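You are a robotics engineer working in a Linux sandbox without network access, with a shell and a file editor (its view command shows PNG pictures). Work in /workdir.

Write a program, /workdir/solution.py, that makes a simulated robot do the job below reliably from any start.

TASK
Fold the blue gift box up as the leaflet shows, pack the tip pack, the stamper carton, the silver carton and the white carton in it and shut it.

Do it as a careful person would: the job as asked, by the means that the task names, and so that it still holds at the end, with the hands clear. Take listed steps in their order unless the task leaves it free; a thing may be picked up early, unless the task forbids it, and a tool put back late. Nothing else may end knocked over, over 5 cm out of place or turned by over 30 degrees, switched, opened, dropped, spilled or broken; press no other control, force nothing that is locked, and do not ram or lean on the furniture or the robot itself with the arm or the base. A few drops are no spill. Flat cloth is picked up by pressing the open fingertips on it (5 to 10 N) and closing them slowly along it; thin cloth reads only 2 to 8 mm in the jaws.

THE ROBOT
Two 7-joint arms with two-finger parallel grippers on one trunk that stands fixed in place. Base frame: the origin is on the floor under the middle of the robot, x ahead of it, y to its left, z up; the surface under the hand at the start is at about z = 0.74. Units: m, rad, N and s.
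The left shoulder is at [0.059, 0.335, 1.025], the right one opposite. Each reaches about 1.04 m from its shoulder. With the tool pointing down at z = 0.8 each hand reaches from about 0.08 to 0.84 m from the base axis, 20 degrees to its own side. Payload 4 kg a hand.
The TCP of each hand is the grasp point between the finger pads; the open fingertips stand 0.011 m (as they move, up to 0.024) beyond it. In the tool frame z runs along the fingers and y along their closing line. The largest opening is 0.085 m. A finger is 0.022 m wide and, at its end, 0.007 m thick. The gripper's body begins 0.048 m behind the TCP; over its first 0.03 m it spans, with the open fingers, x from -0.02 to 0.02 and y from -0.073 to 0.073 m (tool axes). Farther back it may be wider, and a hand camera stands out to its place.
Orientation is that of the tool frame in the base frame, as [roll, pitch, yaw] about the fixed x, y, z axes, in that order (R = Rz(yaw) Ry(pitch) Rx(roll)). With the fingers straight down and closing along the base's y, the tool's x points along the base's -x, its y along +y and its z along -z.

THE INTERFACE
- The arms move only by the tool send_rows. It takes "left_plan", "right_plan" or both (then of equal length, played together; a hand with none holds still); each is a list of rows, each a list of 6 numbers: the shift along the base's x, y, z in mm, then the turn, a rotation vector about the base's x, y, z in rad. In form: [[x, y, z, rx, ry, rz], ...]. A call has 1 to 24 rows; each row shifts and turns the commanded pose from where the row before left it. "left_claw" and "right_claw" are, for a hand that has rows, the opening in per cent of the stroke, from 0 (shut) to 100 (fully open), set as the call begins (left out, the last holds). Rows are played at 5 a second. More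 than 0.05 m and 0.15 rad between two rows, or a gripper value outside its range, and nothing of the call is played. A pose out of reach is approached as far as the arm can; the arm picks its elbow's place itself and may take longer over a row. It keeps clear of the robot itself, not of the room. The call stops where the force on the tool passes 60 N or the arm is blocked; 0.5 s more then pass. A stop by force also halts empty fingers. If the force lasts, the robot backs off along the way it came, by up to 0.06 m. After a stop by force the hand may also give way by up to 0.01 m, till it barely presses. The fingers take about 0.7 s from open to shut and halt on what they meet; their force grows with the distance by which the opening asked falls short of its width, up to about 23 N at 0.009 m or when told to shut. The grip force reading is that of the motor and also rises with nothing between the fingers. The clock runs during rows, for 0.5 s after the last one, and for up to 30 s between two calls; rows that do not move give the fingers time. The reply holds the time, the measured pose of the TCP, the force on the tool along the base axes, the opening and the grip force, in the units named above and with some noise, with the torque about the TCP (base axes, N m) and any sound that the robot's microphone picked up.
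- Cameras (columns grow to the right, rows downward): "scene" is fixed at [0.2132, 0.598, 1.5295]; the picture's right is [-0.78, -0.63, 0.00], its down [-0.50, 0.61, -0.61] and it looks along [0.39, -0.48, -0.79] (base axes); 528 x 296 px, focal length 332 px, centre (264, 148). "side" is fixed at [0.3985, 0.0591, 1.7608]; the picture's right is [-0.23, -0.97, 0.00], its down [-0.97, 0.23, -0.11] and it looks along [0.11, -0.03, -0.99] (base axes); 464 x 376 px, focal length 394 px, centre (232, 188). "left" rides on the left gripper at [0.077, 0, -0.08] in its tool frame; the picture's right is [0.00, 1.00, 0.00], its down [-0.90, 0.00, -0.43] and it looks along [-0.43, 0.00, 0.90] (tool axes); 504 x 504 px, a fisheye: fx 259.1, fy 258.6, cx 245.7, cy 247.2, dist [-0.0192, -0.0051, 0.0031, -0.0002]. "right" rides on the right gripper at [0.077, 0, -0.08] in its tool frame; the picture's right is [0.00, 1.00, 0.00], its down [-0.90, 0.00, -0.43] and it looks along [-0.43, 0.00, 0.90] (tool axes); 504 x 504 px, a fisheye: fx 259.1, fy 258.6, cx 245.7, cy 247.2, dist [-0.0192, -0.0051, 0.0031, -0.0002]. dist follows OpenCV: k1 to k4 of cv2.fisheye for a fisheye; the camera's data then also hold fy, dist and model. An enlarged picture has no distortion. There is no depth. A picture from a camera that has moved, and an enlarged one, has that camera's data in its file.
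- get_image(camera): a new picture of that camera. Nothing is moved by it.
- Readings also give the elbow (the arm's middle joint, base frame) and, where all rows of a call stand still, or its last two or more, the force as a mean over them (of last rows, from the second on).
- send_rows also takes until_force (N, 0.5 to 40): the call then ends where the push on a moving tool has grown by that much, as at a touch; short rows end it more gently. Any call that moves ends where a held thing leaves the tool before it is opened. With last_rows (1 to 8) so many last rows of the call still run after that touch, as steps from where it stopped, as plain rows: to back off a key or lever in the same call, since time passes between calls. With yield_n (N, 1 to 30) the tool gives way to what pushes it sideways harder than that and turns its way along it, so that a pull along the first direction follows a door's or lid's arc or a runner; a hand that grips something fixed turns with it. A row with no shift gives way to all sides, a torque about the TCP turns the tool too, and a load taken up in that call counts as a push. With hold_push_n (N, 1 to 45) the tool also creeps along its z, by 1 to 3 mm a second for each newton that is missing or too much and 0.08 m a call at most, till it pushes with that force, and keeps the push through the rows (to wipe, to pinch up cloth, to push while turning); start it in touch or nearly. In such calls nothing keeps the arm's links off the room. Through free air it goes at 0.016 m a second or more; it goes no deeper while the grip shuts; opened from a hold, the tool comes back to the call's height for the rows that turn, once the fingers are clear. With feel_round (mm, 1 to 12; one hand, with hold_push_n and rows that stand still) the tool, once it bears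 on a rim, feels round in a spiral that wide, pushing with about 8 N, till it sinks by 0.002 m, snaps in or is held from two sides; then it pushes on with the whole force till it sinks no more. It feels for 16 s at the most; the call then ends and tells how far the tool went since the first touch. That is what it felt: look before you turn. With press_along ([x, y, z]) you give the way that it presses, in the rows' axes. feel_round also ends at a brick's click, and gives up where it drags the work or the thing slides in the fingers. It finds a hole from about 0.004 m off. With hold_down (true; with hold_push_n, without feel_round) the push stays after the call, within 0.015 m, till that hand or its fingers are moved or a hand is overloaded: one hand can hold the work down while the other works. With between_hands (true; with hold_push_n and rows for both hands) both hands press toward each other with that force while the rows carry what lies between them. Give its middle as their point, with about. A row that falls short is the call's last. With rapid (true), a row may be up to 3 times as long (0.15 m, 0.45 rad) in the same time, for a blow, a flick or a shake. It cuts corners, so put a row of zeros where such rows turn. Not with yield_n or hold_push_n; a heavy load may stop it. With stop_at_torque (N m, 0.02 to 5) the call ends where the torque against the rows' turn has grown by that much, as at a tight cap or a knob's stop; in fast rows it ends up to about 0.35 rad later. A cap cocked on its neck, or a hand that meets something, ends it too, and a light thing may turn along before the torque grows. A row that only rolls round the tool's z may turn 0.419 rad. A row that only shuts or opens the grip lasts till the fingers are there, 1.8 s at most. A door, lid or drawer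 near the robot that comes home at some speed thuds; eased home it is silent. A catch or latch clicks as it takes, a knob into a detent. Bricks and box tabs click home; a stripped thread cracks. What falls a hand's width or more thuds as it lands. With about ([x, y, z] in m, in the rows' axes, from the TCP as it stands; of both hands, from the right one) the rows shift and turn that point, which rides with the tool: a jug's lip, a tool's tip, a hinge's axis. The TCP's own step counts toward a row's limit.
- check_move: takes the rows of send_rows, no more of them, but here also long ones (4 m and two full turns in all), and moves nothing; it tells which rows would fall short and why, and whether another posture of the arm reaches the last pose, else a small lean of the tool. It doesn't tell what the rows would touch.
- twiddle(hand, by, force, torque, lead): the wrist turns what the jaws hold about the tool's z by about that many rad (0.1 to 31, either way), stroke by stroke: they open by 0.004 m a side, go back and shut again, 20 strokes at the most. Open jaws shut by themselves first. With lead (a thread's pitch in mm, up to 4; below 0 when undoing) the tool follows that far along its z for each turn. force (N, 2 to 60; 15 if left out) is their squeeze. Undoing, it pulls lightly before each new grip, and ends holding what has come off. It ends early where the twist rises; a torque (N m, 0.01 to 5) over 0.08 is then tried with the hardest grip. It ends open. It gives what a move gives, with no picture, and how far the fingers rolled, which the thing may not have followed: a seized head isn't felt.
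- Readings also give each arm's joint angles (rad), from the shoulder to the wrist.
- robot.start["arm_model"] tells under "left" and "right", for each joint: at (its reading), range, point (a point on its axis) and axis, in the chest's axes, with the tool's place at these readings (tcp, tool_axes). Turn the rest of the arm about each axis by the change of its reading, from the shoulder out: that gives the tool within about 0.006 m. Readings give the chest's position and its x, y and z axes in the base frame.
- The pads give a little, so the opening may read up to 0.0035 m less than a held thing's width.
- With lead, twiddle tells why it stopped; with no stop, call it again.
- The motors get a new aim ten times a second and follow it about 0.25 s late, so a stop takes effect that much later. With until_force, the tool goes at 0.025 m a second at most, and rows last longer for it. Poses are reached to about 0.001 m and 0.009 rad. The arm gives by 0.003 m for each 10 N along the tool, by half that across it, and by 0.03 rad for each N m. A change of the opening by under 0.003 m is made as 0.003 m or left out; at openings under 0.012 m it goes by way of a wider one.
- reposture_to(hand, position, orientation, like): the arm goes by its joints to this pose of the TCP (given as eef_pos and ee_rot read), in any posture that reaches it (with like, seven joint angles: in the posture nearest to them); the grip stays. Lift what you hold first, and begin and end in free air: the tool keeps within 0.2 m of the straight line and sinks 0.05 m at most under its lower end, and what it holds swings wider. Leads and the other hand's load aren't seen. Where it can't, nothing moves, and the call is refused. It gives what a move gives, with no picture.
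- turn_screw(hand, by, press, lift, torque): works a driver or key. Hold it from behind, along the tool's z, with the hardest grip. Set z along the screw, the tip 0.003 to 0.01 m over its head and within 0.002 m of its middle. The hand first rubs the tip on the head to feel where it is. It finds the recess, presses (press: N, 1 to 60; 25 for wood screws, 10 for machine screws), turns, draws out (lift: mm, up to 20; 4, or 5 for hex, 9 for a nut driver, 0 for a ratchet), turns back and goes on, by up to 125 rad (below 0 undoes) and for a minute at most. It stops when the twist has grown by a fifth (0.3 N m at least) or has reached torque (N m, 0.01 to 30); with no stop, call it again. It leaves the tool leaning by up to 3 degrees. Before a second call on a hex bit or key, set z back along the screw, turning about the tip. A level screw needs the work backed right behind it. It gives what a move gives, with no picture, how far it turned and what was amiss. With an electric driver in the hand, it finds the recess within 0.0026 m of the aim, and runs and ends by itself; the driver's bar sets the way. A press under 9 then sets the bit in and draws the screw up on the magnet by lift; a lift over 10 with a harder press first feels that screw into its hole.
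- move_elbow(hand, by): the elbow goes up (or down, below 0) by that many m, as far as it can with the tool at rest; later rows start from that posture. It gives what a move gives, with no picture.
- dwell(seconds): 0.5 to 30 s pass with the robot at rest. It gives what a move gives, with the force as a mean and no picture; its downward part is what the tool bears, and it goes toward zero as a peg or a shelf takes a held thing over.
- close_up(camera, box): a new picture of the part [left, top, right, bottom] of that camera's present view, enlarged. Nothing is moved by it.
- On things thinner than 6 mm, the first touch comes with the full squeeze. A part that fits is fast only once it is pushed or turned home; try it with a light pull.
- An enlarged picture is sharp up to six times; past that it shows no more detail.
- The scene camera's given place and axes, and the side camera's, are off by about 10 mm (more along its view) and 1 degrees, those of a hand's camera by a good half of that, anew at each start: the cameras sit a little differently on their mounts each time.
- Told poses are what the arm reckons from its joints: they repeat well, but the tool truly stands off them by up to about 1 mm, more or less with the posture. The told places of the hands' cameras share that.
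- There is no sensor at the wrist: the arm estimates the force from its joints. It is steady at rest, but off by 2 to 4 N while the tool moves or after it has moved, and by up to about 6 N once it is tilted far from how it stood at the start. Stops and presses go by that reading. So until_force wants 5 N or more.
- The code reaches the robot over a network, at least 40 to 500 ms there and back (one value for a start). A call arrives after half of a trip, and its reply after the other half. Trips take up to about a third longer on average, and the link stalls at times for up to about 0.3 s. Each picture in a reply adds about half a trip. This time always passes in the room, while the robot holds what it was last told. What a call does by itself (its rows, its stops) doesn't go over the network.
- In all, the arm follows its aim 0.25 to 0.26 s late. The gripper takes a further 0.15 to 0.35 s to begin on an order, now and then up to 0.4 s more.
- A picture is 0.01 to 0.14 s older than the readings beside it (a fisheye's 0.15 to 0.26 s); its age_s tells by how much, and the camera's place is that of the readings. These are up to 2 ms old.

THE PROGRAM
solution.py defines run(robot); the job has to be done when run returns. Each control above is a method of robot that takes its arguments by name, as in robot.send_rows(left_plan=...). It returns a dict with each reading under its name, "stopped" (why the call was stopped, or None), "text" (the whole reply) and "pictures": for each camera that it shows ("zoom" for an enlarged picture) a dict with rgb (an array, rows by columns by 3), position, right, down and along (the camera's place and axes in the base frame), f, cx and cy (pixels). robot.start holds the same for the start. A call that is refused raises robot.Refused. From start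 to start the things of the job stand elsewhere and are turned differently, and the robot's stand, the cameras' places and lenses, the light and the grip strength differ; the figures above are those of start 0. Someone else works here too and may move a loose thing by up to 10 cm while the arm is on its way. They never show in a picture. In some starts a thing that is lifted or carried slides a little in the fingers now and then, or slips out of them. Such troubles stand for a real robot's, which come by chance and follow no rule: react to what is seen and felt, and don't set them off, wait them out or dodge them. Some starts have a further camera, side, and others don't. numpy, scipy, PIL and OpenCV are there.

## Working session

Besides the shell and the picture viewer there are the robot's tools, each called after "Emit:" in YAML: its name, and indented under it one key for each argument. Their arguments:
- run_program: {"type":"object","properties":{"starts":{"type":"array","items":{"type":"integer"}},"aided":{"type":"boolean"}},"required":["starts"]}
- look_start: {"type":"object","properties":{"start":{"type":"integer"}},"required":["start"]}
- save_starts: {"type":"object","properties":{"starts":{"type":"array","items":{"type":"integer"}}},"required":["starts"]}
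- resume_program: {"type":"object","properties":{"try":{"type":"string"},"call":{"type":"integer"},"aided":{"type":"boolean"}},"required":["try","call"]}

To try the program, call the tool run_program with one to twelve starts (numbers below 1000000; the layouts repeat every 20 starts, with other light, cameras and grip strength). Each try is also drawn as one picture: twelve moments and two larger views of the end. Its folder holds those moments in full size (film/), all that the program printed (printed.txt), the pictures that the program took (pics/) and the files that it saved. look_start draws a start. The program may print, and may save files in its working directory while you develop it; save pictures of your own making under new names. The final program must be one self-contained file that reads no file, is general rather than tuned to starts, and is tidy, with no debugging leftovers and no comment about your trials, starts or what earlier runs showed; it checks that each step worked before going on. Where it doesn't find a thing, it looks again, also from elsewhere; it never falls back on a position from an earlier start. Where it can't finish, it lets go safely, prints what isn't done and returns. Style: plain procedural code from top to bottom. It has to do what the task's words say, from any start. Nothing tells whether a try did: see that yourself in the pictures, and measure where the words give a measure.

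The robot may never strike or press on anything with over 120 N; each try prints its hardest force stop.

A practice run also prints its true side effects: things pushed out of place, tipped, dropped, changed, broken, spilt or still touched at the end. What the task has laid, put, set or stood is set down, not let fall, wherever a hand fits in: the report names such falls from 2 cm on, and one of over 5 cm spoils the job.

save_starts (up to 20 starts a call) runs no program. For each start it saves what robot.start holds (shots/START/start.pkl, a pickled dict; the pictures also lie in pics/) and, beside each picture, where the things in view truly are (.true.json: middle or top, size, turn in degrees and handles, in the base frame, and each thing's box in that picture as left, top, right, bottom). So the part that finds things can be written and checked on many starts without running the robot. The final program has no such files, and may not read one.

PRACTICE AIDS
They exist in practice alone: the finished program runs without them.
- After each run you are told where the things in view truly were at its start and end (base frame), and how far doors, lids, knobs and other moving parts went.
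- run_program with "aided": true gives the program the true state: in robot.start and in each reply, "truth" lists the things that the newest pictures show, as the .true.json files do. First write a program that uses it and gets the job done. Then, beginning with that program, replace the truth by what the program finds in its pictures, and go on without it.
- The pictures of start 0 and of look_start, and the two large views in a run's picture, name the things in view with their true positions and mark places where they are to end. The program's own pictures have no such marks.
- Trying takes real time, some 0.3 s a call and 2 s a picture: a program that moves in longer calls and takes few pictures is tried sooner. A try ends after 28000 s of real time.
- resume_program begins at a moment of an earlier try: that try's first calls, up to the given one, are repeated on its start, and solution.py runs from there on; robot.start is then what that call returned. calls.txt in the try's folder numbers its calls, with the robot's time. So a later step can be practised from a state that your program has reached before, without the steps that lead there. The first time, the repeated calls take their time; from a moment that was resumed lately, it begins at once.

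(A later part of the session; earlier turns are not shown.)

```bash
cd /workdir/runs; for d in 065_start40 065_start43; do echo "#### $d"; sed -n '/== pack_up/,$p' $d/log.txt | cut -c1-200 | head -90; done
```

```text
#### 065_start40
== pack_up (call 294, 525s) elbow before -0.121
534s   look [490.8 159.2  -8.5] [226, 206] box[-0.9  0.7] -0.5 t0 lbe=70/84 BW=28/28
== tip pack4.5 (call 301, 534s) elbow before -0.121
   rough silver carton 0.50 [ 549.6 -194.9  770.   130. ] err[-0.4 -1.9] z0 -1 t0 uv[ 110.9 -339.5   19. ]
   rough stamper carton 0.83 [ 599.3 -148.1  772.   135. ] err[ 0.3 -1.1] z0 2 t0 uv[ 152.5 -286.8   20. ]
   rough tip pack 0.68 [653.2 -97.5 765.  130. ] err[ 0.2 -0.5] z0 0 t0 uv[ 198.5 -229.3   16. ]
   fit tip pack 0.71 0.45 0.22 0.27 [652.1 -97.7 765.  130. ] (70, 40, 17) err[-0.9 -0.7] z0 0 t0 uv[ 198.5 -229.3   16. ]
   rough white carton 0.48 [ 501.8 -237.5  770.   130. ] err[-1.2 -0.5] z0 -2 t0 uv[  70.9 -390.    19. ]
569s grip 70 r:[ 198.  -229.4   15.1] F[-1. -1.  3.] g68.8 |  box[-0.9  0.7] -0.5 t0
573s   look [490.6 160.6  -8.5] [216, 62] box[-0.5 -0.7] -0.5 t0 lbe=72/84
   DROP tip pack v=-61 moving=False
!! it has slipped from the fingers
587s   look [490.9 159.2  -8.6] [217, 214] box[-1.   0.6] -0.4 t0 lbe=72/84
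   solid tip pack 0.92 uv[-25.6   6.9  11.6] inclines[  0.  -10.5 -79.5] err[ 0.6 -1.1  0.6] tilt 170/180
   plan (array([-21.9,   6.9,  32. ]), array([81. , 10.4, -1.6]), (np.float64(40.0), np.float64(0.0)))
620s grip 40.0 r:[-24.6   5.9  11.3] F[ 0. -0.  4.] g40.4 |  box[-0.   0.8] -0.4 t0
627s down r:[   0.7 -156.5   12.2] F[-1. -0.  3.] g40.0 |  box[-0.   0.8] -0.4 t0
   solid tip pack 0.99 uv[   0.7 -155.9    9.1] inclines[  0.2  -1.6 -88.4] err[ 0.4 -1.   1.1] tilt 178/180
   fit tip pack 0.55 0.74 0.26 0.28 [468.    6.  757.   81.8] (70, 40, 17) err[0. 0.] z0 -0 t180 uv[   0.1 -154.9    8. ]
659s grip 70 r:[   1.1 -156.4    6.3] F[ 1. -0.  4.] g68.8 |  box[-0.   0.8] -0.4 t0
662s   look [491.8 160.8  -8.5] [216, 59] box[-0.7 -0.9] -0.5 t0 lbe=74/84
   DROP tip pack v=-45 moving=False
!! it has slipped from the fingers
676s   look [492.2 159.2  -8.5] [198, 204] box[-1.3  0.6] -0.5 t0 lbe=73/84
   solid tip pack 0.92 uv[-25.8 -36.1  33.1] inclines[55.5  0.1 34.5] err[ 0.4  1.3 -2.9] tilt 56/128
   plan (array([-25.7, -31.8,  48.9]), array([80.5,  2.3, 14.8]), (np.float64(40.0), np.float64(35.0)))
709s grip 40.0 r:[-25.1 -37.8  27.8] F[-0. -1.  3.] g39.6 |  box[-0.3  0.8] -0.5 t0
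716s down r:[   1.3 -151.3    6.4] F[1. 0. 3.] g39.3 |  box[-0.3  0.8] -0.5 t0
   solid tip pack 0.99 uv[   0.9 -158.2    9.2] inclines[  0.4  -0.6 -89.3] err[-0.3 -1.4  1.2] tilt 179/180
   fit tip pack 0.53 0.74 0.27 0.25 [469.5   4.1 757.   82.1] (70, 40, 17) err[-0.5  0.1] z0 0 t180 uv[   0.9 -156.7    8. ]
749s grip 70 r:[   2. -156.    6.] F[ 0. -1.  4.] g68.8 |  box[-0.3  0.8] -0.5 t0
752s   look [492.2 160.4  -8.5] [217, 65] box[-0.2 -0.4] -0.5 t0 lbe=75/84
760s down r:[-18.3   5.4   8.9] F[-0.  0.  2.] g68.8 |  box[-0.2 -0.4] -0.5 t0
   fit tip pack 0.79 0.31 [473.2 168.7 759.8  81.5] (70, 40, 17) err[ 0.2 -0.3] z-0 -1 t180 uv[-20.3   5.7  11. ]
== stamper carton4.5 (call 455, 766s) elbow before -0.3609
   fit stamper carton 0.69 0.65 0.49 0.64 [ 598.6 -147.3  772.   132. ] (52, 34, 24) err[-0.4 -0.3] z0 -1 t0 uv[ 151.1 -288.2   20. ]
778s grip 52 r:[ 152.  -287.9   17.9] F[ 0. -1.  3.] g52.4 |  box[-0.2 -0.4] -0.5 t0
781s slipped stopped in row 7 (right hand): the held thing left the tool; the commanded pose is now the measured one r:[  45.2 -157.4   50.3] F[ 1. -1.  2.] g40.4 |  box[-0.2 -0.4] -0.5 t0
!! it has slipped from the fingers
792s   look [492.7 159.3  -8.5] [219, 214] box[-0.8  0.6] -0.5 t0 lbe=75/84
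   solid stamper carton 0.87 uv[  86.  -208.2   13.5] inclines[ 0.7  4.2 85.8] err[ 0.  -1.3  1.5] tilt 4/0
   fit stamper carton 0.77 0.87 0.59 0.70 [547.4 -58.7 764.  106.1] (52, 34, 24) err[ 0.4 -0.7] z0 0 t0 uv[  85.8 -206.8   12. ]
825s grip 52 r:[  87.5 -206.5   10.3] F[ 0. -0.  1.] g52.0 |  box[-0.8  0.6] -0.5 t0
828s   look [492.  160.7  -8.7] [213, 90] box[ 0.1 -0.7] -0.3 t0 lbe=79/84
   DROP stamper carton v=-39 moving=False
!! it has slipped from the fingers
843s   look [492.8 159.4  -8.5] [211, 216] box[-0.9  0.5] -0.5 t0 lbe=79/84
   solid stamper carton 0.95 uv[ 27.3 -15.   30.9] inclines[-88.5  -1.1  -1.1] err[ 0.6 -1.5  1.9] tilt 91/90
   plan (array([ 27.1, -23.4,  53.8]), array([-96.7,  -4.6, -29.7]), (np.float64(34.0), np.float64(35.0)))
880s grip 34.0 r:[ 25.4 -10.4  32.4] F[ 0. -2.  1.] g34.1 |  box[-0.9  0.5] -0.5 t0
890s down r:[  -2.5 -157.    20.4] F[-1. -1.  3.] g34.1 |  box[-0.9  0.5] -0.5 t0
   solid stamper carton 0.93 uv[  -3.  -157.4   13.8] inclines[-1.  -0.7 88.8] err[-0.5 -0.9  1.8] tilt 1/180
   fit stamper carton 0.80 0.87 0.62 0.70 [466.6   4.6 764.  -97.8] (52, 34, 24) err[-0.4 -0.4] z0 1 t180 uv[  -2.6 -156.5   12. ]
922s grip 52 r:[  -5.2 -155.    10.2] F[ 1. -0.  2.] g52.0 |  box[-0.9  0.5] -0.5 t0
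925s   look [492.  160.9  -8.7] [219, 88] box[ 0.1 -0.9] -0.3 t0 
   DROP stamper carton v=-78 moving=False
!! it has slipped from the fingers
939s   look [492.7 159.   -8.5] [209, 202] box[-0.9  0.8] -0.5 t0 
   solid stamper carton 0.88 uv[ 26.8 -84.   27.5] inclines[-87.6   0.8   2.3] err[-0.2  1.   1.5] tilt 88/90
   plan (array([ 27.1, -85.7,  49.9]), array([82.6,  4.7, 29.6]), (np.float64(34.0), np.float64(35.0)))
   >> right hand out of reach, approached as far as the arm can: row 5 (row 5: joint 6 at its end (1 is at the shoulder); short by 0.012 m and 0.052 rad)
!! a move was stopped: right hand out of reach, approached as far as the arm can: row 5 (row 5: joint 6 at its end (1 is at the shoulder); short by 0.012 m and 0.052 rad)
980s   look [492.8 159.2  -8.5] [211, 186] box[-0.9  0.7] -0.5 t0 
   solid stamper carton 0.87 uv[ 27.  -84.   27.5] inclines[-87.3   0.7   2.7] err[-0.   1.   1.5] tilt 87/90
   plan (array([ 27.3, -85.8,  49.8]), array([82.7,  4.5, 29.7]), (np.float64(34.0), np.float64(35.0)))
   >> right hand out of reach, approached as far as the arm can: row 5 (row 5: joint 6 at its end (1 is at the shoulder); short by 0.012 m and 0.052 rad)
!! a move was stopped: right hand out of reach, approached as far as the arm can: row 5 (row 5: joint 6 at its end (1 is at the shoulder); short by 0.012 m and 0.052 rad)
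1020s   look [492.7 158.8  -8.5] [212, 200] box[-0.8  1.1] -0.5 t0 
   solid stamper carton 0.87 uv[ 27.1 -83.9  27.5] inclines[88.3 -0.1  1.7] err[0.1 0.8 1.5] tilt 88/90
   plan (array([ 27.2, -85.6,  50.1]), array([83. ,  3.7, 29.8]), (np.float64(34.0), np.float64(35.0)))
   >> right hand out of reach, approached as far as the arm can: row 5 (row 5: joint 6 at its end (1 is at the shoulder); short by 0.01 m and 0.052 rad)
!! a move was stopped: right hand out of reach, approached as far as the arm can: row 5 (row 5: joint 6 at its end (1 is at the shoulder); short by 0.01 m and 0.052 rad)
1061s   look [492.5 159.1  -8.5] [216, 208] box[-0.6  0.8] -0.5 t0 
   solid stamper carton 0.86 uv[ 27.5 -84.   27.2] inclines[87.8 -0.4 -2.1] err[0.3 0.9 1.2] tilt 92/90
   plan (array([ 27.4, -85.7,  49.7]), array([82.7,  3.4, 29.8]), (np.float64(34.0), np.float64(35.0)))
   >> right hand out of reach, approached as far as the arm can: row 5 (row 5: joint 6 at its end (1 is at the shoulder); short by 0.01 m and 0.052 rad)
!! a move was stopped: right hand out of reach, approached as far as the arm can: row 5 (row 5: joint 6 at its end (1 is at the shoulder); short by 0.01 m and 0.052 rad)
1099s   look [492.5 159.   -8.5] [219, 187] box[-0.6  0.9] -0.5 t0 
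   solid stamper carton 0.86 uv[ 27.8 -83.9  27.2] inclines[88.   0.3  2. ] err[0.6 0.9 1.2] tilt 88/90
   plan (array([ 27.7, -85.7,  49.6]), array([83. ,  3.3, 29.8]), (np.float64(34.0), np.float64(35.0)))
   >> right hand out of reach, approached as far as the arm can: row 5 (row 5: joint 6 at its end (1 is at the shoulder); short by 0.01 m and 0.052 rad)
!! a move was stopped: right hand out of reach, approached as far as the arm can: row 5 (row 5: joint 6 at its end (1 is at the shoulder); short by 0.01 m and 0.052 rad)
Not done: the stamper carton doesn't lie in the box
#### 065_start43
== pack_up (call 294, 521s) elbow before -0.153
530s   look [497.4 165.9  -9.4] [232, 209] box[-0.4  0. ] 0.4 t0 BW=30/29 FLAP=62/57
== tip pack4.5 (call 301, 530s) elbow before -0.1518
   rough silver carton 0.49 [ 533.  -174.8  770.    60. ] err[ 0.  -1.8] z0 -3 t0 uv[  90.2 -328.6   19. ]
   rough stamper carton 0.83 [ 593.4 -203.4  772.    65. ] err[-1.6 -1.4] z0 0 t0 uv[ 156.1 -347.1   20. ]
   rough tip pack 0.66 [ 660.3 -234.4  765.    60. ] err[-0.7 -2.4] z0 -2 t0 uv[ 226.1 -366.    16. ]
   fit tip pack 0.72 0.51 0.24 0.28 [ 660.1 -233.7  765.    62. ] (70, 40, 17) err[-0.9 -1.7] z0 0 t0 uv[ 226.1 -366.    16. ]
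   rough white carton 0.43 [ 473.8 -147.6  770.    65. ] err[-1.2 -1.6] z0 1 t0 uv[  28.6 -311.4   19. ]
565s grip 70 r:[ 225.8 -368.1   14.2] F[-2.  1.  3.] g68.9 |  box[-0.4  0. ] 0.4 t0
570s   look [497.4 165.   -9.3] [243, 84] box[-0.5  0.9] 0.3 t0 
   DROP tip pack v=-12 moving=False
!! it has slipped from the fingers
584s   look [497.5 165.7  -9.3] [244, 200] box[-0.5  0.2] 0.3 t0 FLAP=61/57
   solid tip pack 0.99 uv[-25.3 -12.1  11.9] inclines[  0.1   0.4 -89.5] err[ 0.6 -1.1  0.9] tilt 180/0
   fit tip pack 0.85 0.40 [469.6 158.1 759.8  81.1] (70, 40, 17) err[-0.4 -0.9] z-0 0 t0 uv[-26.1 -11.1  11. ]
   plan (array([-26.3, -12.1,  29.9]), array([81.1, -0. , -0. ]), (np.float64(40.0), np.float64(0.0)))
624s grip 40.0 r:[-27.2 -12.1   7.3] F[-1.  1.  1.] g39.5 |  box[-0.5  0.2] 0.3 t0
631s down r:[  -0.5 -155.1    4.2] F[-2.  0.  2.] g39.5 |  box[-0.5  0.2] 0.3 t0
   fit tip pack 0.51 0.75 0.24 0.29 [470.5  13.1 757.   79.7] (70, 40, 17) err[-0.5 -0.9] z0 -0 t0 uv[  -1.6 -154.     8. ]
647s grip 70 r:[  -2.2 -154.9    6.1] F[-1.  1.  2.] g68.9 |  box[-0.5  0.2] 0.3 t0
649s   look [497.2 165.4  -9.3] [241, 79] box[-0.2  0.6] 0.3 t0 
   DROP tip pack v=-91 moving=False
!! it has slipped from the fingers
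664s   look [497.3 165.7  -9.3] [237, 205] box[-0.4  0.3] 0.3 t0 FLAP=61/57
   solid tip pack 0.98 uv[-24.3 -92.8  32.2] inclines[-51.4  -0.7  38.5] err[ 0.3 -1.  -0.8] tilt 51/52
   plan (array([-24.1, -97. ,  48.1]), array([-99.4,  -1.7, -14.9]), (np.float64(40.0), np.float64(35.0)))
701s grip 40.0 r:[-25.6 -90.8  25.8] F[-0. -1.  1.] g39.2 |  box[-0.4  0.3] 0.3 t0
711s down r:[  -2.6 -150.7    6.5] F[-0. -1. -1.] g39.2 |  box[-0.4  0.3] 0.3 t0
   solid tip pack 0.99 uv[  -2.8 -155.     8.5] inclines[  0.   -0.1 -89.9] err[ 0.4 -0.8  0.5] tilt 180/0
   fit tip pack 0.51 0.75 0.29 0.25 [468.4  13.3 757.   81.1] (70, 40, 17) err[-0.6 -0.7] z0 0 t0 uv[  -3.3 -154.2    8. ]
743s grip 70 r:[  -7.1 -153.7    6.4] F[1. 2. 3.] g68.9 |  box[-0.4  0.3] 0.3 t0
746s   look [497.1 165.6  -9.4] [234, 82] box[-0.1  0.4] 0.4 t0 
754s down r:[-22.9   6.7   9.1] F[-2.  2.  1.] g68.9 |  box[-0.1  0.4] 0.4 t0
   fit tip pack 0.84 0.35 [478.3 174.8 759.8  80.6] (70, 40, 17) err[-0.7 -1.2] z-0 -0 t0 uv[-19.5   7.3  11. ]
== stamper carton4.5 (call 445, 760s) elbow before -0.3498
   fit stamper carton 0.80 0.75 0.65 0.76 [ 594.1 -203.1  772.    66. ] (52, 34, 24) err[-0.9 -1.1] z0 1 t0 uv[ 156.6 -346.7   20. ]
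772s grip 52 r:[ 152.2 -346.4   18.5] F[-2.  0.  1.] g52.2 |  box[-0.1  0.4] 0.4 t0
776s   look [496.8 165.8  -9.5] [237, 90] box[0.2 0.3] 0.5 t0 
   DROP stamper carton v=-91 moving=True
!! it has slipped from the fingers
790s   look [497.3 165.8  -9.4] [216, 207] box[-0.3  0.1] 0.4 t0 
   solid stamper carton 0.86 uv[ 18.6 -99.6  12. ] inclines[-0.2 -0.1 89.8] err[ 0.4 -0.5 -0. ] tilt 0/0
   fit stamper carton 0.76 0.86 0.66 0.66 [498.3  64.1 764.  -93. ] (52, 34, 24) err[-0.7 -0.9] z0 -0 t0 uv[ 18.2 -99.2  12. ]
   plan (array([  17.7, -100.2,   29.1]), array([87., -0., -0.]), (np.float64(34.0), np.float64(0.0)))
830s grip 34.0 r:[ 17.8 -99.1   6.1] F[-1.  1.  0.] g33.9 |  box[-0.3  0.1] 0.4 t0
837s down r:[   0.6 -153.8    6. ] F[-2.  1.  0.] g33.9 |  box[-0.3  0.1] 0.4 t0
   fit stamper carton 0.78 0.87 0.64 0.72 [471.4  12.5 764.  -99.4] (52, 34, 24) err[-0.6 -1.5] z0 -0 t0 uv[  -0.1 -153.9   12. ]
851s grip 52 r:[   1.  -154.     9.7] F[-1.  1. -0.] g52.2 |  box[-0.3  0.1] 0.4 t0
854s   look [496.7 165.8  -9.5] [218, 94] box[0.2 0.2] 0.5 t0 
   DROP stamper carton v=-95 moving=False
!! it has slipped from the fingers
867s   look [497.1 165.5  -9.4] [236, 224] box[-0.2  0.5] 0.4 t0 
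   solid stamper carton 0.87 uv[  29.  -117.8   26.2] inclines[-87.9   0.9  -1.9] err[ 0.5 -1.5  0.2] tilt 92/90
   plan (array([  29.1, -109.2,   41. ]), array([81.1,  5.5, 29.5]), (np.float64(34.0), np.float64(35.0)))
   >> right hand out of reach, approached as far as the arm can: row 5 (row 5: joint 6 at its end (1 is at the shoulder); short by 0.009 m and 0.035 rad)
!! a move was stopped: right hand out of reach, approached as far as the arm can: row 5 (row 5: joint 6 at its end (1 is at the shoulder); short by 0.009 m and 0.035 rad)
907s   look [497.3 165.7  -9.4] [230, 231] box[-0.3  0.2] 0.4 t0 
   solid stamper carton 0.86 uv[  29.1 -117.9   26.1] inclines[-88.2   0.3  -1.8] err[ 0.7 -1.4  0.1] tilt 92/90
   plan (array([  29.2, -109.4,   40.9]), array([80.6,  5.2, 29.5]), (np.float64(34.0), np.float64(35.0)))
   >> right hand out of reach, approached as far as the arm can: row 5 (row 5: joint 6 at its end (1 is at the shoulder); short by 0.009 m and 0.035 rad)
!! a move was stopped: right hand out of reach, approached as far as the arm can: row 5 (row 5: joint 6 at its end (1 is at the shoulder); short by 0.009 m and 0.035 rad)
946s   look [497.2 165.9  -9.4] [228, 214] box[-0.2  0.1] 0.4 t0 
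   solid stamper carton 0.86 uv[  29.  -118.1   26.1] inclines[-88.4  -0.5   1.6] err[ 0.4 -1.3  0.1] tilt 88/90
   plan (array([  29.1, -109.5,   40.9]), array([80.9,  5.2, 29.5]), (np.float64(34.0), np.float64(35.0)))
   >> right hand out of reach, approached as far as the arm can: row 5 (row 5: joint 6 at its end (1 is at the shoulder); short by 0.009 m and 0.035 rad)
!! a move was stopped: right hand out of reach, approached as far as the arm can: row 5 (row 5: joint 6 at its end (1 is at the shoulder); short by 0.009 m and 0.035 rad)
986s   look [497.1 165.8  -9.5] [217, 208] box[-0.2  0.2] 0.5 t0 
   solid stamper carton 0.85 uv[  29.  -118.    26.1] inclines[88.3  0.2  1.6] err[ 0.4 -1.4  0.1] tilt 88/90
   plan (array([  29.1, -109.5,   40.9]), array([80.7,  5.1, 29.6]), (np.float64(34.0), np.float64(35.0)))
   >> right hand out of reach, approached as far as the arm can: row 5 (row 5: joint 6 at its end (1 is at the shoulder); short by 0.007 m and 0.035 rad)
!! a move was stopped: right hand out of reach, approached as far as the arm can: row 5 (row 5: joint 6 at its end (1 is at the shoulder); short by 0.007 m and 0.035 rad)
1025s   look [497.3 165.7  -9.4] [214, 221] box[-0.3  0.2] 0.4 t0 
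   solid stamper carton 0.87 uv[  28.9 -117.8   26.1] inclines[-88.4   0.8  -1.4] err[ 0.5 -1.2  0.1] tilt 91/90
   plan (array([  29. , -109.2,   40.9]), array([80.9,  5.5, 29.5]), (np.float64(34.0), np.float64(35.0)))
   >> right hand out of reach, approached as far as the arm can: row 5 (row 5: joint 6 at its end (1 is at the shoulder); short by 0.009 m and 0.035 rad)
!! a move was stopped: right hand out of reach, approached as far as the arm can: row 5 (row 5: joint 6 at its end (1 is at the shoulder); short by 0.009 m and 0.035 rad)
Not done: the stamper carton doesn't lie in the box
```

```bash
cd /workdir/runs; for d in 065_start41 065_start46; do echo "#### $d"; sed -n '/== pack_up/,$p' $d/log.txt | grep -v '   look' | cut -c1-170 | uniq | head -110; done
```

```text
#### 065_start41
== pack_up (call 294, 538s) elbow before -0.1311
== tip pack4.5 (call 301, 548s) elbow before -0.1309
   rough silver carton 0.50 [ 480.  -247.4  770.   170. ] err[-0.  -0.4] z0 2 t0 uv[  51.3 -417.1   19. ]
   rough stamper carton 0.88 [ 491.8 -180.5  772.   170. ] err[ 0.8 -0.5] z0 0 t0 uv[  51.4 -349.2   20. ]
   rough tip pack 0.68 [ 504.6 -107.6  765.   170. ] err[0.6 0.4] z0 3 t0 uv[  52.6 -276.1   16. ]
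   fit tip pack 0.68 0.48 0.22 0.27 [ 503.  -109.7  765.   167. ] (70, 40, 17) err[-1.  -1.7] z0 0 t0 uv[  52.6 -276.1   16. ]
   rough white carton 0.46 [ 468.8 -310.4  770.   170. ] err[-0.2 -0.4] z0 1 t0 uv[  50.6 -481.1   19. ]
586s grip 70 r:[  51.4 -277.6   15.4] F[-1.  1.  3.] g68.8 |  box[-0.5 -0. ] 0.3 t0
   DROP tip pack v=-85 moving=True
!! it has slipped from the fingers
   solid tip pack 0.87 uv[-27.9 -94.6  31.2] inclines[-50.8  -1.6  39.2] err[ 0.8  1.2 -0.8] tilt 51/48
   plan (array([-27.4, -98.8,  47. ]), array([-99. ,  -0.8, -15.1]), (np.float64(40.0), np.float64(35.0)))
644s grip 40.0 r:[-27.7 -93.5  26.3] F[0. 0. 1.] g39.7 |  box[-0.6 -0.1] 0.3 t0
655s down r:[   0.5 -152.3    6.6] F[ 0. -1.  3.] g39.7 |  box[-0.6 -0.1] 0.3 t0
   solid tip pack 0.98 uv[   1.1 -153.4    8.4] inclines[-0.   0.2 89.8] err[0.9 0.5 0.4] tilt 0/0
   fit tip pack 0.54 0.76 0.24 0.24 [472.7  20.  757.   81.3] (70, 40, 17) err[ 0.7 -1. ] z0 -1 t0 uv[   0.3 -154.     8. ]
690s grip 70 r:[   2.1 -156.2    6.6] F[1. 1. 3.] g68.8 |  box[-0.6 -0.1] 0.3 t0
   DROP tip pack v=-47 moving=False
!! it has slipped from the fingers
   solid tip pack 0.99 uv[-26.  -40.1  36.3] inclines[-54.7  -0.7 -35.3] err[ 0.9  0.3 -0.7] tilt 125/56
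   plan (array([-25.8, -35.9,  52.1]), array([81.1,  3. , 14.7]), (np.float64(40.0), np.float64(35.0)))
741s grip 40.0 r:[-26.7 -40.7  29.4] F[-0.  3.  2.] g39.2 |  box[-1.   0.1] 0.2 t0
748s down r:[  -0.9 -149.7    8.5] F[ 2. -1.  2.] g39.2 |  box[-1.   0.1] 0.2 t0
   solid tip pack 0.99 uv[  -0.2 -155.3    8.4] inclines[ -0.   -0.1 -89.9] err[1.  0.5 0.4] tilt 180/0
   fit tip pack 0.53 0.75 0.27 0.20 [471.8  18.  757.   80.8] (70, 40, 17) err[ 0.8 -1. ] z0 -0 t0 uv[  -1.1 -156.     8. ]
783s grip 70 r:[  -0.7 -154.4    6.1] F[2. 1. 2.] g68.5 |  box[-1.   0.1] 0.2 t0
794s down r:[-19.1   7.3   9. ] F[0. 1. 2.] g68.5 |  box[-1.3  0.3] 0.4 t0
   fit tip pack 0.83 0.37 [479.6 182.  759.8  80.6] (70, 40, 17) err[ 0.6 -1. ] z-0 -0 t0 uv[-19.8   7.4  11. ]
== stamper carton4.5 (call 458, 801s) elbow before -0.359
   fit stamper carton 0.84 0.76 0.70 0.78 [ 491.1 -181.4  772.   170. ] (52, 34, 24) err[ 0.1 -1.4] z0 0 t0 uv[  51.5 -348.7   20. ]
814s grip 52 r:[  52.  -348.3   17.8] F[1. 1. 2.] g52.0 |  box[-1.3  0.3] 0.4 t0
   DROP stamper carton v=-82 moving=False
!! it has slipped from the fingers
   solid stamper carton 0.94 uv[  28.7 -135.2   12. ] inclines[ -0.    0.1 -89.9] err[ 0.8 -0.2 -0. ] tilt 180/180
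   fit stamper carton 0.80 0.89 0.65 0.72 [ 503.5   33.3  764.  -101.1] (52, 34, 24) err[ 0.5 -1.7] z0 1 t180 uv[  27.9 -135.1   12. ]
869s grip 52 r:[  29.3 -135.6    8.3] F[-0.  2.  2.] g52.0 |  box[-1. -0.] 0.2 t0
   DROP stamper carton v=-18 moving=False
!! it has slipped from the fingers
   solid stamper carton 0.97 uv[ 27.4 -16.8  16.5] inclines[  0.   -5.3 -84.7] err[ 0.3 -0.3  1.5] tilt 175/180
   fit stamper carton 0.82 0.63 [522.1 150.1 766.8  82.2] (52, 34, 24) err[ 1.1 -1.9] z-0 -2 t180 uv[ 27.1 -16.5  15. ]
   plan (array([ 29.2, -42.2,  31.9]), array([82.2, -0. , -0. ]), (np.float64(34.0), np.float64(0.0)))
930s grip 34.0 r:[ 29.  -42.    9.5] F[-1.  1.  1.] g34.4 |  box[-0.9  0.2] 0.3 t0
937s down r:[   0.4 -178.9    6.7] F[-0.  2.  1.] g34.4 |  box[-0.9  0.2] 0.3 t0
   fit stamper carton 0.80 0.89 0.65 0.72 [473.   19.7 764.   83.7] (52, 34, 24) err[ 1.  -1.3] z0 1 t180 uv[  -0.2 -153.7   12. ]
952s grip 52 r:[   1.7 -155.4   10.3] F[-1.  1.  2.] g52.0 |  box[-0.9  0.2] 0.3 t0
963s down r:[22.9  1.2 13.1] F[0. 0. 1.] g52.0 |  box[-1.1 -0.4] 0.4 t0
   fit stamper carton 0.82 0.62 [518.9 170.1 766.8  83.6] (52, 34, 24) err[ 0.9 -0.9] z-0 3 t180 uv[21.   1.2 15. ]
== silver carton4.5 (call 567, 969s) elbow before -0.238
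   fit silver carton 0.50 0.36 [ 479.3 -248.3  770.   168. ] (62, 23, 22) err[-0.7 -1.3] z0 0 t0 uv[  51.4 -417.4   19. ]
982s grip 62 r:[  50.5 -420.2   17.7] F[ 0. -0.  2.] g62.1 |  box[-1.1 -0.4] 0.4 t0
   DROP silver carton v=-81 moving=False
!! it has slipped from the fingers
   solid silver carton 0.90 uv[ -13.1 -121.1   11.9] inclines[  0.4   3.4 -86.6] err[0.9 0.3 0.9] tilt 177/90
   fit silver carton 0.23 0.30 [464.3  54.5 762.  145. ] (62, 23, 22) err[ 0.3 -0.5] z-1 -0 t90 uv[ -13.9 -121.6   11. ]
   rough silver carton 0.30 [ 469.1 -312.7  770.   165. ] err[   5.1 -367.7] z7 20 t90 uv[ -13.9 -121.6   11. ]
   fit silver carton 0.28 0.20 [ 468.9 -311.1  770.   169. ] (62, 23, 22) err[   4.9 -366.1] z7 24 t90 uv[ -13.9 -121.6   11. ]
   rough silver carton 0.31 [464.1  55.9 770.  145. ] err[0.1 0.9] z7 0 t90 uv[ -13.9 -121.6   11. ]
   fit silver carton 0.23 0.30 [464.1  54.1 762.  145. ] (62, 23, 22) err[ 0.1 -0.9] z-1 0 t90 uv[ -13.9 -121.6   11. ]
   rough silver carton 0.33 [ 468.5 -311.9  770.   160. ] err[   4.5 -366.9] z7 15 t90 uv[ -13.9 -121.6   11. ]
   fit silver carton 0.29 0.20 [ 469.1 -311.5  770.   169. ] (62, 23, 22) err[   5.1 -366.5] z7 24 t90 uv[ -13.9 -121.6   11. ]
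   rough silver carton 0.30 [542.4  97.5 770.   10. ] err[78.4 42.5] z7 45 t90 uv[ -13.9 -121.6   11. ]
   fit silver carton 0.16 0.16 [540.  101.6 762.    7. ] (62, 23, 22) err[76.  46.6] z-1 42 t90 uv[ -13.9 -121.6   11. ]
!! it isn't to be seen lying flat
   solid silver carton 0.93 uv[ -13.2 -121.7   12.1] inclines[  0.2   3.3 -86.7] err[0.6 0.5 1.1] tilt 177/90
   fit silver carton 0.23 0.29 [464.5  54.4 762.  145.2] (62, 23, 22) err[ 0.5 -0.6] z-1 0 t90 uv[ -13.7 -122.3   11. ]
   rough silver carton 0.30 [ 467.3 -312.9  770.   160. ] err[   3.3 -367.9] z7 15 t90 uv[ -13.7 -122.3   11. ]
   fit silver carton 0.28 0.19 [ 468.6 -311.1  770.   169. ] (62, 23, 22) err[   4.6 -366.1] z7 24 t90 uv[ -13.7 -122.3   11. ]
   rough silver carton 0.30 [464.1  55.9 770.  145. ] err[0.1 0.9] z7 0 t90 uv[ -13.7 -122.3   11. ]
   fit silver carton 0.23 0.30 [464.4  54.5 762.  145. ] (62, 23, 22) err[ 0.4 -0.5] z-1 0 t90 uv[ -13.7 -122.3   11. ]
   rough silver carton 0.34 [ 468.5 -311.9  770.   160. ] err[   4.5 -366.9] z7 15 t90 uv[ -13.7 -122.3   11. ]
   fit silver carton 0.28 0.20 [ 468.6 -311.4  770.   169. ] (62, 23, 22) err[   4.6 -366.4] z7 24 t90 uv[ -13.7 -122.3   11. ]
   rough silver carton 0.30 [549.4  95.6 770.   20. ] err[85.4 40.6] z7 55 t90 uv[ -13.7 -122.3   11. ]
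   fit silver carton 0.17 0.16 [535.2 101.2 770.    6. ] (62, 23, 22) err[71.2 46.2] z7 41 t90 uv[ -13.7 -122.3   11. ]
!! it isn't to be seen lying flat
   solid silver carton 0.93 uv[ -13.2 -121.1   11.8] inclines[  0.4   3.3 -86.7] err[0.6 0.5 0.8] tilt 177/90
   fit silver carton 0.24 0.30 [464.4  54.4 762.  145.1] (62, 23, 22) err[ 0.4 -0.6] z-1 0 t90 uv[ -13.8 -121.7   11. ]
1288s grip 62 r:[ -13.6 -119.9   10.7] F[0. 0. 1.] g62.1 |  box[-1.  -0.1] 0.2 t0
   DROP silver carton v=-52 moving=False
!! it has slipped from the fingers
   solid silver carton 0.94 uv[-65.3  11.3  15.2] inclines[ -0.   -6.8 -83.2] err[-0.4 -0.1  1.2] tilt 173/90
   fit silver carton 0.32 [434.9 193.9 764.8  81.3] (62, 23, 22) err[-0.1 -1.1] z-1 0 t90 uv[-65.   11.4  14. ]
   rough silver carton 0.31 [ 467.2 -312.2  770.   165. ] err[  32.2 -507.2] z4 84 t90 uv[-65.   11.4  14. ]
   fit silver carton 0.29 0.20 [ 468.8 -311.5  770.   169. ] (62, 23, 22) err[  33.8 -506.5] z4 88 t90 uv[-65.   11.4  14. ]
   rough silver carton 0.37 [436.1 193.2 770.   80. ] err[ 1.1 -1.8] z4 -1 t90 uv[-65.   11.4  14. ]
   fit silver carton 0.33 [435.2 193.9 764.8  81. ] (62, 23, 22) err[ 0.2 -1.1] z-1 0 t90 uv[-65.   11.4  14. ]
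   rough silver carton 0.33 [ 468.5 -311.9  770.   160. ] err[  33.5 -506.9] z4 79 t90 uv[-65.   11.4  14. ]
   fit silver carton 0.29 0.20 [ 468.6 -311.4  770.   169. ] (62, 23, 22) err[  33.6 -506.4] z4 88 t90 uv[-65.   11.4  14. ]
   rough silver carton 0.32 [418.3 121.8 770.  135. ] err[-16.7 -73.2] z4 54 t90 uv[-65.   11.4  14. ]
   fit silver carton 0.16 [419.4 136.9 764.8 111. ] (62, 23, 22) err[-15.6 -58.1] z-1 30 t90 uv[-65.   11.4  14. ]
!! it isn't to be seen lying flat
   solid silver carton 0.94 uv[-65.5  11.5  15.3] inclines[ -0.2  -7.4 -82.6] err[-0.2 -0.   1.3] tilt 173/90
   fit silver carton 0.33 [435.1 193.9 764.8  81.3] (62, 23, 22) err[ 0.1 -1.1] z-1 0 t90 uv[-65.3  11.6  14. ]
   rough silver carton 0.31 [ 469.1 -312.7  770.   165. ] err[  34.1 -507.7] z4 84 t90 uv[-65.3  11.6  14. ]
   fit silver carton 0.28 0.19 [ 468.9 -311.1  770.   169. ] (62, 23, 22) err[  33.9 -506.1] z4 88 t90 uv[-65.3  11.6  14. ]
   rough silver carton 0.37 [436.1 193.2 770.   80. ] err[ 1.1 -1.8] z4 -1 t90 uv[-65.3  11.6  14. ]
   fit silver carton 0.32 [435.2 193.9 764.8  81. ] (62, 23, 22) err[ 0.2 -1.1] z-1 0 t90 uv[-65.3  11.6  14. ]
   rough silver carton 0.33 [ 468.5 -311.9  770.   160. ] err[  33.5 -506.9] z4 79 t90 uv[-65.3  11.6  14. ]
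   fit silver carton 0.28 0.19 [ 469.2 -311.   770.   169. ] (62, 23, 22) err[  34.2 -506. ] z4 88 t90 uv[-65.3  11.6  14. ]
   rough silver carton 0.33 [421.1 121.8 770.  135. ] err[-13.9 -73.2] z4 54 t90 uv[-65.3  11.6  14. ]
   fit silver carton 0.16 [421.1 138.4 764.8 114. ] (62, 23, 22) err[-13.9 -56.6] z-1 33 t90 uv[-65.3  11.6  14. ]
!! it isn't to be seen lying flat
   solid silver carton 0.95 uv[-65.2  11.7  16. ] inclines[ 0.1 80.7  9.3] err[-0.2  0.   2. ] tilt 81/90
   fit silver carton 0.33 [435.5 193.4 764.8 -98.8] (62, 23, 22) err[ 0.5 -1.6] z-1 0 t90 uv[-64.9  11.7  14. ]
   rough silver carton 0.31 [ 467.3 -312.9  770.   160. ] err[  32.3 -507.9] z4 79 t90 uv[-64.9  11.7  14. ]
   fit silver carton 0.29 0.19 [ 468.6 -311.1  770.   169. ] (62, 23, 22) err[  33.6 -506.1] z4 88 t90 uv[-64.9  11.7  14. ]
   rough silver carton 0.38 [436.1 193.2 770.   80. ] err[ 1.1 -1.8] z4 -1 t90 uv[-64.9  11.7  14. ]
   fit silver carton 0.32 [434.7 194.  764.8  82. ] (62, 23, 22) err[-0.3 -1. ] z-1 1 t90 uv[-64.9  11.7  14. ]
   rough silver carton 0.33 [ 467.8 -313.7  770.   160. ] err[  32.8 -508.7] z4 79 t90 uv[-64.9  11.7  14. ]
   fit silver carton 0.29 0.20 [ 468.8 -310.9  770.   169. ] (62, 23, 22) err[  33.8 -505.9] z4 88 t90 uv[-64.9  11.7  14. ]
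   rough silver carton 0.31 [548.7  96.2 770.   15. ] err[113.7 -98.8] z4 -66 t90 uv[-64.9  11.7  14. ]
#### 065_start46
== pack_up (call 295, 575s) elbow before -0.1482
== tip pack4.5 (call 302, 585s) elbow before -0.147
   rough silver carton 0.57 [ 589.5 -132.7  770.    80. ] err[ 0.5 -0.7] z0 -1 t0 uv[ 142.5 -284.8   19. ]
   rough stamper carton 0.86 [ 522.2 -122.9  772.    80. ] err[0.2 0.1] z0 -3 t0 uv[  74.9 -287.    20. ]
   rough tip pack 0.70 [ 448.7 -114.   765.    80. ] err[-1.3  0. ] z0 0 t0 uv[   2.4 -289.9   16. ]
   fit tip pack 0.71 0.49 0.26 0.27 [ 448.2 -113.9  765.    79. ] (70, 40, 17) err[-1.8  0.1] z0 -1 t0 uv[   2.4 -289.9   16. ]
   rough white carton 0.52 [ 650.9 -141.5  770.    80. ] err[-2.1 -1.5] z0 -2 t0 uv[ 206.9 -282.2   19. ]
625s grip 70 r:[   1.2 -289.6   13.7] F[ 1. -1.  3.] g69.2 |  box[0.6 0.7] 0.5 t0
   DROP tip pack v=-86 moving=False
!! it has slipped from the fingers
   solid tip pack 0.42 uv[-28.1 -86.3   9.5] inclines[  1.8   1.7 -87.5] err[ -4.    2.3 -24.5] tilt 178/56
   fit tip pack 0.37 0.35 0.16 0.19 [455.1  88.  765.   94. ] (70, 40, 17) err[-1.9 -1. ] z-43 14 t56 uv[-23.8 -88.   34. ]
   rough tip pack 0.29 [ 518.4 -144.5  765.    80. ] err[  61.4 -233.5] z-43 0 t56 uv[-23.8 -88.   34. ]
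   fit tip pack 0.24 0.22 0.21 0.22 [ 517.6 -143.8  765.    75. ] (70, 40, 17) err[  60.6 -232.8] z-43 -5 t56 uv[-23.8 -88.   34. ]
   rough tip pack 0.49 [449.   94.7 765.  125. ] err[-8.   5.7] z-43 45 t56 uv[-23.8 -88.   34. ]
   fit tip pack 0.33 0.35 0.35 0.35 [447.2  93.  757.  148. ] (70, 40, 17) err[-9.8  4. ] z-51 68 t56 uv[-23.8 -88.   34. ]
   rough tip pack 0.29 [ 523.1 -110.6  765.    85. ] err[  66.1 -199.6] z-43 5 t56 uv[-23.8 -88.   34. ]
   fit tip pack 0.19 0.24 0.22 0.20 [ 524.9 -100.2  757.    81. ] (70, 40, 17) err[  67.9 -189.2] z-51 1 t56 uv[-23.8 -88.   34. ]
   rough tip pack 0.63 [458.5  95.1 765.   85. ] err[1.5 6.1] z-43 5 t56 uv[-23.8 -88.   34. ]
   fit tip pack 0.34 0.35 0.18 0.19 [448.3  90.8 757.  108. ] (70, 40, 17) err[-8.7  1.8] z-51 28 t56 uv[-23.8 -88.   34. ]
!! it isn't to be seen lying flat
   solid tip pack 0.40 uv[-21.7 -87.9   8.4] inclines[ 0.  -0.1 89.9] err[  2.5   0.2 -25.6] tilt 0/56
   fit tip pack 0.38 0.37 0.18 0.17 [453.5  88.4 765.   96. ] (70, 40, 17) err[-3.5 -0.6] z-43 16 t56 uv[-24.2 -88.5  34. ]
   rough tip pack 0.29 [ 518.3 -144.6  765.    85. ] err[  61.3 -233.6] z-43 5 t56 uv[-24.2 -88.5  34. ]
   fit tip pack 0.24 0.24 0.19 0.20 [ 517.4 -143.9  765.    75. ] (70, 40, 17) err[  60.4 -232.9] z-43 -5 t56 uv[-24.2 -88.5  34. ]
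   rough tip pack 0.49 [455.9  86.4 765.  100. ] err[-1.1 -2.6] z-43 20 t56 uv[-24.2 -88.5  34. ]
   fit tip pack 0.32 0.33 0.28 0.26 [450.3  90.1 757.  121. ] (70, 40, 17) err[-6.7  1.1] z-51 41 t56 uv[-24.2 -88.5  34. ]
   rough tip pack 0.28 [ 523.1 -110.6  765.    85. ] err[  66.1 -199.6] z-43 5 t56 uv[-24.2 -88.5  34. ]
   fit tip pack 0.20 0.24 0.23 0.19 [ 524.2 -101.7  757.    83. ] (70, 40, 17) err[  67.2 -190.7] z-51 3 t56 uv[-24.2 -88.5  34. ]
   rough tip pack 0.63 [458.5  95.1 765.   85. ] err[1.5 6.1] z-43 5 t56 uv[-24.2 -88.5  34. ]
   fit tip pack 0.34 0.34 0.19 0.21 [454.1  86.1 765.  101. ] (70, 40, 17) err[-2.9 -2.9] z-43 21 t56 uv[-24.2 -88.5  34. ]
!! it isn't to be seen lying flat
   solid tip pack 0.40 uv[-23.  -87.9   8.4] inclines[ 0.  -0.1 89.9] err[  1.2   0.8 -25.6] tilt 0/56
   fit tip pack 0.37 0.38 0.18 0.17 [451.1  87.7 757.   95. ] (70, 40, 17) err[-5.9 -1.3] z-51 15 t56 uv[-24.  -88.8  34. ]
   rough tip pack 0.30 [ 518.4 -144.5  765.    80. ] err[  61.4 -233.5] z-43 0 t56 uv[-24.  -88.8  34. ]
   fit tip pack 0.24 0.22 0.21 0.22 [ 517.1 -143.7  765.    75. ] (70, 40, 17) err[  60.1 -232.7] z-43 -5 t56 uv[-24.  -88.8  34. ]
   rough tip pack 0.49 [449.   94.7 765.  125. ] err[-8.   5.7] z-43 45 t56 uv[-24.  -88.8  34. ]
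   fit tip pack 0.32 0.35 0.34 0.34 [446.5  92.8 757.  147. ] (70, 40, 17) err[-10.5   3.8] z-51 67 t56 uv[-24.  -88.8  34. ]
   rough tip pack 0.28 [ 523.1 -110.6  765.    85. ] err[  66.1 -199.6] z-43 5 t56 uv[-24.  -88.8  34. ]
   fit tip pack 0.20 0.24 0.22 0.18 [ 523.8 -101.6  757.    84. ] (70, 40, 17) err[  66.8 -190.6] z-51 4 t56 uv[-24.  -88.8  34. ]
   rough tip pack 0.64 [458.5  95.1 765.   85. ] err[1.5 6.1] z-43 5 t56 uv[-24.  -88.8  34. ]
   fit tip pack 0.33 0.35 0.18 0.20 [448.   90.1 757.  109. ] (70, 40, 17) err[-9.   1.1] z-51 29 t56 uv[-24.  -88.8  34. ]
!! it isn't to be seen lying flat
   solid tip pack 0.42 uv[-22.1 -87.9   8.4] inclines[ -0.   -0.1 -89.9] err[  2.1   1.2 -25.6] tilt 180/56
   fit tip pack 0.36 0.39 0.17 0.19 [451.5  88.2 757.   94. ] (70, 40, 17) err[-5.5 -0.8] z-51 14 t56 uv[-24.  -89.4  34. ]
   rough tip pack 0.29 [ 518.3 -144.6  765.    85. ] err[  61.3 -233.6] z-43 5 t56 uv[-24.  -89.4  34. ]
   fit tip pack 0.24 0.21 0.18 0.20 [ 517.4 -143.9  765.    75. ] (70, 40, 17) err[  60.4 -232.9] z-43 -5 t56 uv[-24.  -89.4  34. ]
   rough tip pack 0.49 [455.9  86.4 765.  100. ] err[-1.1 -2.6] z-43 20 t56 uv[-24.  -89.4  34. ]
   fit tip pack 0.31 0.33 0.28 0.27 [448.8  90.9 757.  115. ] (70, 40, 17) err[-8.2  1.9] z-51 35 t56 uv[-24.  -89.4  34. ]
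   rough tip pack 0.28 [ 523.1 -110.6  765.    85. ] err[  66.1 -199.6] z-43 5 t56 uv[-24.  -89.4  34. ]
   fit tip pack 0.19 0.24 0.23 0.20 [522.6 -99.6 757.   87. ] (70, 40, 17) err[  65.6 -188.6] z-51 7 t56 uv[-24.  -89.4  34. ]
   rough tip pack 0.63 [456.  96. 765.  90.] err[-1.  7.] z-43 10 t56 uv[-24.  -89.4  34. ]
   fit tip pack 0.32 0.34 0.19 0.24 [448.1  89.9 757.  111. ] (70, 40, 17) err[-8.9  0.9] z-51 31 t56 uv[-24.  -89.4  34. ]
!! it isn't to be seen lying flat
   solid tip pack 0.41 uv[-22.9 -87.9   8.4] inclines[ 0.  -0.1 89.9] err[  1.3   0.6 -25.6] tilt 0/56
   fit tip pack 0.37 0.39 0.18 0.19 [451.   88.7 757.   93. ] (70, 40, 17) err[-6.  -0.3] z-51 13 t56 uv[-24.  -88.7  34. ]
   rough tip pack 0.30 [ 518.3 -144.6  765.    85. ] err[  61.3 -233.6] z-43 5 t56 uv[-24.  -88.7  34. ]
   fit tip pack 0.24 0.23 0.18 0.20 [ 517.6 -143.4  765.    75. ] (70, 40, 17) err[  60.6 -232.4] z-43 -5 t56 uv[-24.  -88.7  34. ]
   rough tip pack 0.50 [449.   94.7 765.  125. ] err[-8.   5.7] z-43 45 t56 uv[-24.  -88.7  34. ]
   fit tip pack 0.34 0.37 0.34 0.35 [447.6  92.7 757.  148. ] (70, 40, 17) err[-9.4  3.7] z-51 68 t56 uv[-24.  -88.7  34. ]
   rough tip pack 0.29 [ 523.1 -110.6  765.    85. ] err[  66.1 -199.6] z-43 5 t56 uv[-24.  -88.7  34. ]
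   fit tip pack 0.19 0.24 0.22 0.20 [ 523.4 -101.2  757.    86. ] (70, 40, 17) err[  66.4 -190.2] z-51 6 t56 uv[-24.  -88.7  34. ]
   rough tip pack 0.63 [458.5  95.1 765.   85. ] err[1.5 6.1] z-43 5 t56 uv[-24.  -88.7  34. ]
   fit tip pack 0.34 0.34 0.19 0.21 [448.5  90.3 757.  109. ] (70, 40, 17) err[-8.5  1.3] z-51 29 t56 uv[-24.  -88.7  34. ]
!! it isn't to be seen lying flat
   solid tip pack 0.41 uv[-23.1 -87.9   8.4] inclines[ -0.   -0.1 -89.9] err[  1.2   0.5 -25.6] tilt 180/56
   fit tip pack 0.35 0.36 0.19 0.19 [450.6  88.6 757.   95. ] (70, 40, 17) err[-6.4 -0.4] z-51 15 t56 uv[-24.2 -88.6  34. ]
   rough tip pack 0.29 [ 518.3 -144.6  765.    85. ] err[  61.3 -233.6] z-43 5 t56 uv[-24.2 -88.6  34. ]
   fit tip pack 0.24 0.23 0.17 0.20 [ 517.4 -143.8  765.    76. ] (70, 40, 17) err[  60.4 -232.8] z-43 -4 t56 uv[-24.2 -88.6  34. ]
   rough tip pack 0.49 [449.   94.7 765.  125. ] err[-8.   5.7] z-43 45 t56 uv[-24.2 -88.6  34. ]
   fit tip pack 0.33 0.35 0.36 0.37 [447.2  92.9 757.  148. ] (70, 40, 17) err[-9.8  3.9] z-51 68 t56 uv[-24.2 -88.6  34. ]
   rough tip pack 0.28 [ 524.2 -109.6  765.    80. ] err[  67.2 -198.6] z-43 0 t56 uv[-24.2 -88.6  34. ]
   fit tip pack 0.19 0.25 0.20 0.21 [ 524.3 -101.2  757.    83. ] (70, 40, 17) err[  67.3 -190.2] z-51 3 t56 uv[-24.2 -88.6  34. ]
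   rough tip pack 0.63 [456.5  95.2 765.   85. ] err[-0.5  6.2] z-43 5 t56 uv[-24.2 -88.6  34. ]
   fit tip pack 0.34 0.36 0.18 0.20 [448.   90.3 757.  109. ] (70, 40, 17) err[-9.   1.3] z-51 29 t56 uv[-24.2 -88.6  34. ]
!! it isn't to be seen lying flat
   solid tip pack 0.85 uv[-24.2 -89.   31.4] inclines[-50.3  -3.9  39.4] err[-0.  -0.1 -2.6] tilt 51/56
   plan (array([-22.6, -93. ,  47.2]), array([-92.8,   3.3, -15.2]), (np.float64(40.0), np.float64(35.0)))
1417s grip 40.0 r:[-24.9 -87.8  25. ] F[ 1.  1. -0.] g41.6 |  box[0.4 0.4] 0.5 t0
1427s down r:[   0.8 -151.8    6.6] F[ 0.  2. -2.] g41.2 |  box[0.4 0.4] 0.5 t0
   solid tip pack 0.99 uv[   1.1 -157.7    8.4] inclines[-0.  -0.1 89.9] err[-0.4 -0.1  0.4] tilt 0/0
   fit tip pack 0.48 0.77 0.26 0.29 [469.6  17.1 757.  -99.3] (70, 40, 17) err[-1.4  0.1] z0 -0 t0 uv[   1.5 -157.6    8. ]
Not done: the tip pack doesn't lie in the box
```

```bash
cd /workdir; cat tools/t7.py tools/vt.py; ls runs/065_start46 | head -50 | tr '\n' ' '; nproc; grep -h -i "check_move" -r runs/*/calls.txt | head -3
```

```text
import pickle
exec(open('/workdir/tools/vt.py').read())
from scipy.optimize import least_squares
from scipy import ndimage
exec(open('/workdir/dev/loose.py').read())
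def edges(s):
    import itertools
    c=np.array(list(itertools.product((-.5,.5),repeat=3)))*s[2]
    return [np.linspace(a,b,6)@s[1].T+s[0] for i,a in enumerate(c) for b in c[i+1:] if (a!=b).sum()==1]
ims=[]
for f in [a for a in sys.argv[1:] if a.endswith('.pkl')]:
    c=pickle.load(open(f,'rb')); name=c['name']; now.update(c['now'])
    if isinstance(now['packed'],set): now['packed']={n:ITEMS[n] for n in now['packed']}
    ring=[with_colours(p) for p in c['ring']]; t=c['truth'][name]; tc=1000*np.array(t['centre'])
    t0=time.time()
    if c.get('around'):
        at=find_lump([with_colours(p) for p in c['around'][:2]],name,tc+[30,50,0]); print('lump',at-tc,end=' ')
    at=find_lump(ring,name,tc+[30,50,0]); print('lump',at-tc,end=' ')
    sc,s=fit_solid(ring,name,at)
    print(f,name,f'{sc:.2f} err',s[0]-tc,'tilt',np.degrees(np.arccos(abs(s[1][2,2]))).round(),t['tilt'],'inclines',np.degrees(np.arcsin(s[1][2])),f'{time.time()-t0:.1f}s')
    if 'q' in sys.argv[-1][-2:]: continue
    t0=time.time(); g=plan_grip(name,s); print('    grip',g and (to_frame(now['box'],g[0][:3]),g[0][3:],g[1:]),f'{time.time()-t0:.1f}s')
    for p in ring:
        x,y=project(p,tc).astype(int); x=np.clip(x,70,434); y=np.clip(y,70,434)
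        m=item_mask(p,name); q=dict(p,rgb=np.dstack([m[0]*255,m[0]*255,(1-m[1])*255]).astype(np.uint8))
        for pp in (p,q):
            im=pp['rgb'].copy()
            for e in edges(s): cv2.polylines(im,[np.round(16*project(p,e)).astype(np.int32)],False,(255,0,0),1,cv2.LINE_AA,4)
            ims.append(im[y-70:y+70,x-70:x+70])
ims and save(ims,8)
import sys,glob,json,time,re
src=''.join(open(f'/workdir/dev/{p}.py').read() for p in ('motion','vision','items'))
exec(src)
np.set_printoptions(precision=1, suppress=True, linewidth=200)
def load(f):
    d=json.load(open(f.replace('.png','.json')))
    d['rgb']=cv2.imread(f)[:,:,::-1].copy(); d['hand']='left' if 'left' in f.split('/')[-1] else 'right'; d['file']=f
    return with_colours(d)
def hand_pics(run):
    return [load(f) for f in sorted(glob.glob(f'/workdir/runs/{run}/pics/*.png')) if re.search(r'/(?!000)\d+_(left|right)',f)]
def draw(pic,outlines,k=2,col=(255,0,0)):
    im=cv2.resize(pic['rgb'],None,fx=k,fy=k,interpolation=cv2.INTER_CUBIC)
    for o in outlines: cv2.polylines(im,[np.round(16*((o+0.5)*k-0.5)).astype(np.int32)],True,col,1,cv2.LINE_AA,4)
    return im
def save(ims,cols,f='/workdir/view/m.png'):
    while len(ims)%cols: ims=ims+[np.zeros_like(ims[0])]
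    cv2.imwrite(f,np.vstack([np.hstack(ims[i:i+cols]) for i in range(0,len(ims),cols)])[:,:,::-1])
def truth(s):
    th={}
    for g in glob.glob(f'/workdir/shots/{s%20}/pics/*.true.json'):
        for t in json.load(open(g))['things']: th[t['name']]=t
    return th
now['mounts']={h:np.zeros(6) for h in HANDS}
calls.txt case0.pkl case1.pkl case2.pkl case3.pkl case4.pkl case5.pkl case6.pkl case7.pkl film film.png flat00.pkl flat01.pkl flat02.pkl flat03.pkl flat04.pkl flat05.pkl flat06.pkl flat07.pkl flat08.pkl flat09.pkl flat10.pkl flat11.pkl flat12.pkl flat13.pkl flat14.pkl flat15.pkl flat16.pkl flat17.pkl flat18.pkl flat19.pkl flat20.pkl flat21.pkl flat22.pkl flat23.pkl flat24.pkl flat25.pkl flat26.pkl flat27.pkl flat28.pkl flat29.pkl flat30.pkl flat31.pkl log.txt looks.json pics printed.txt solution.py stages.txt 2
```

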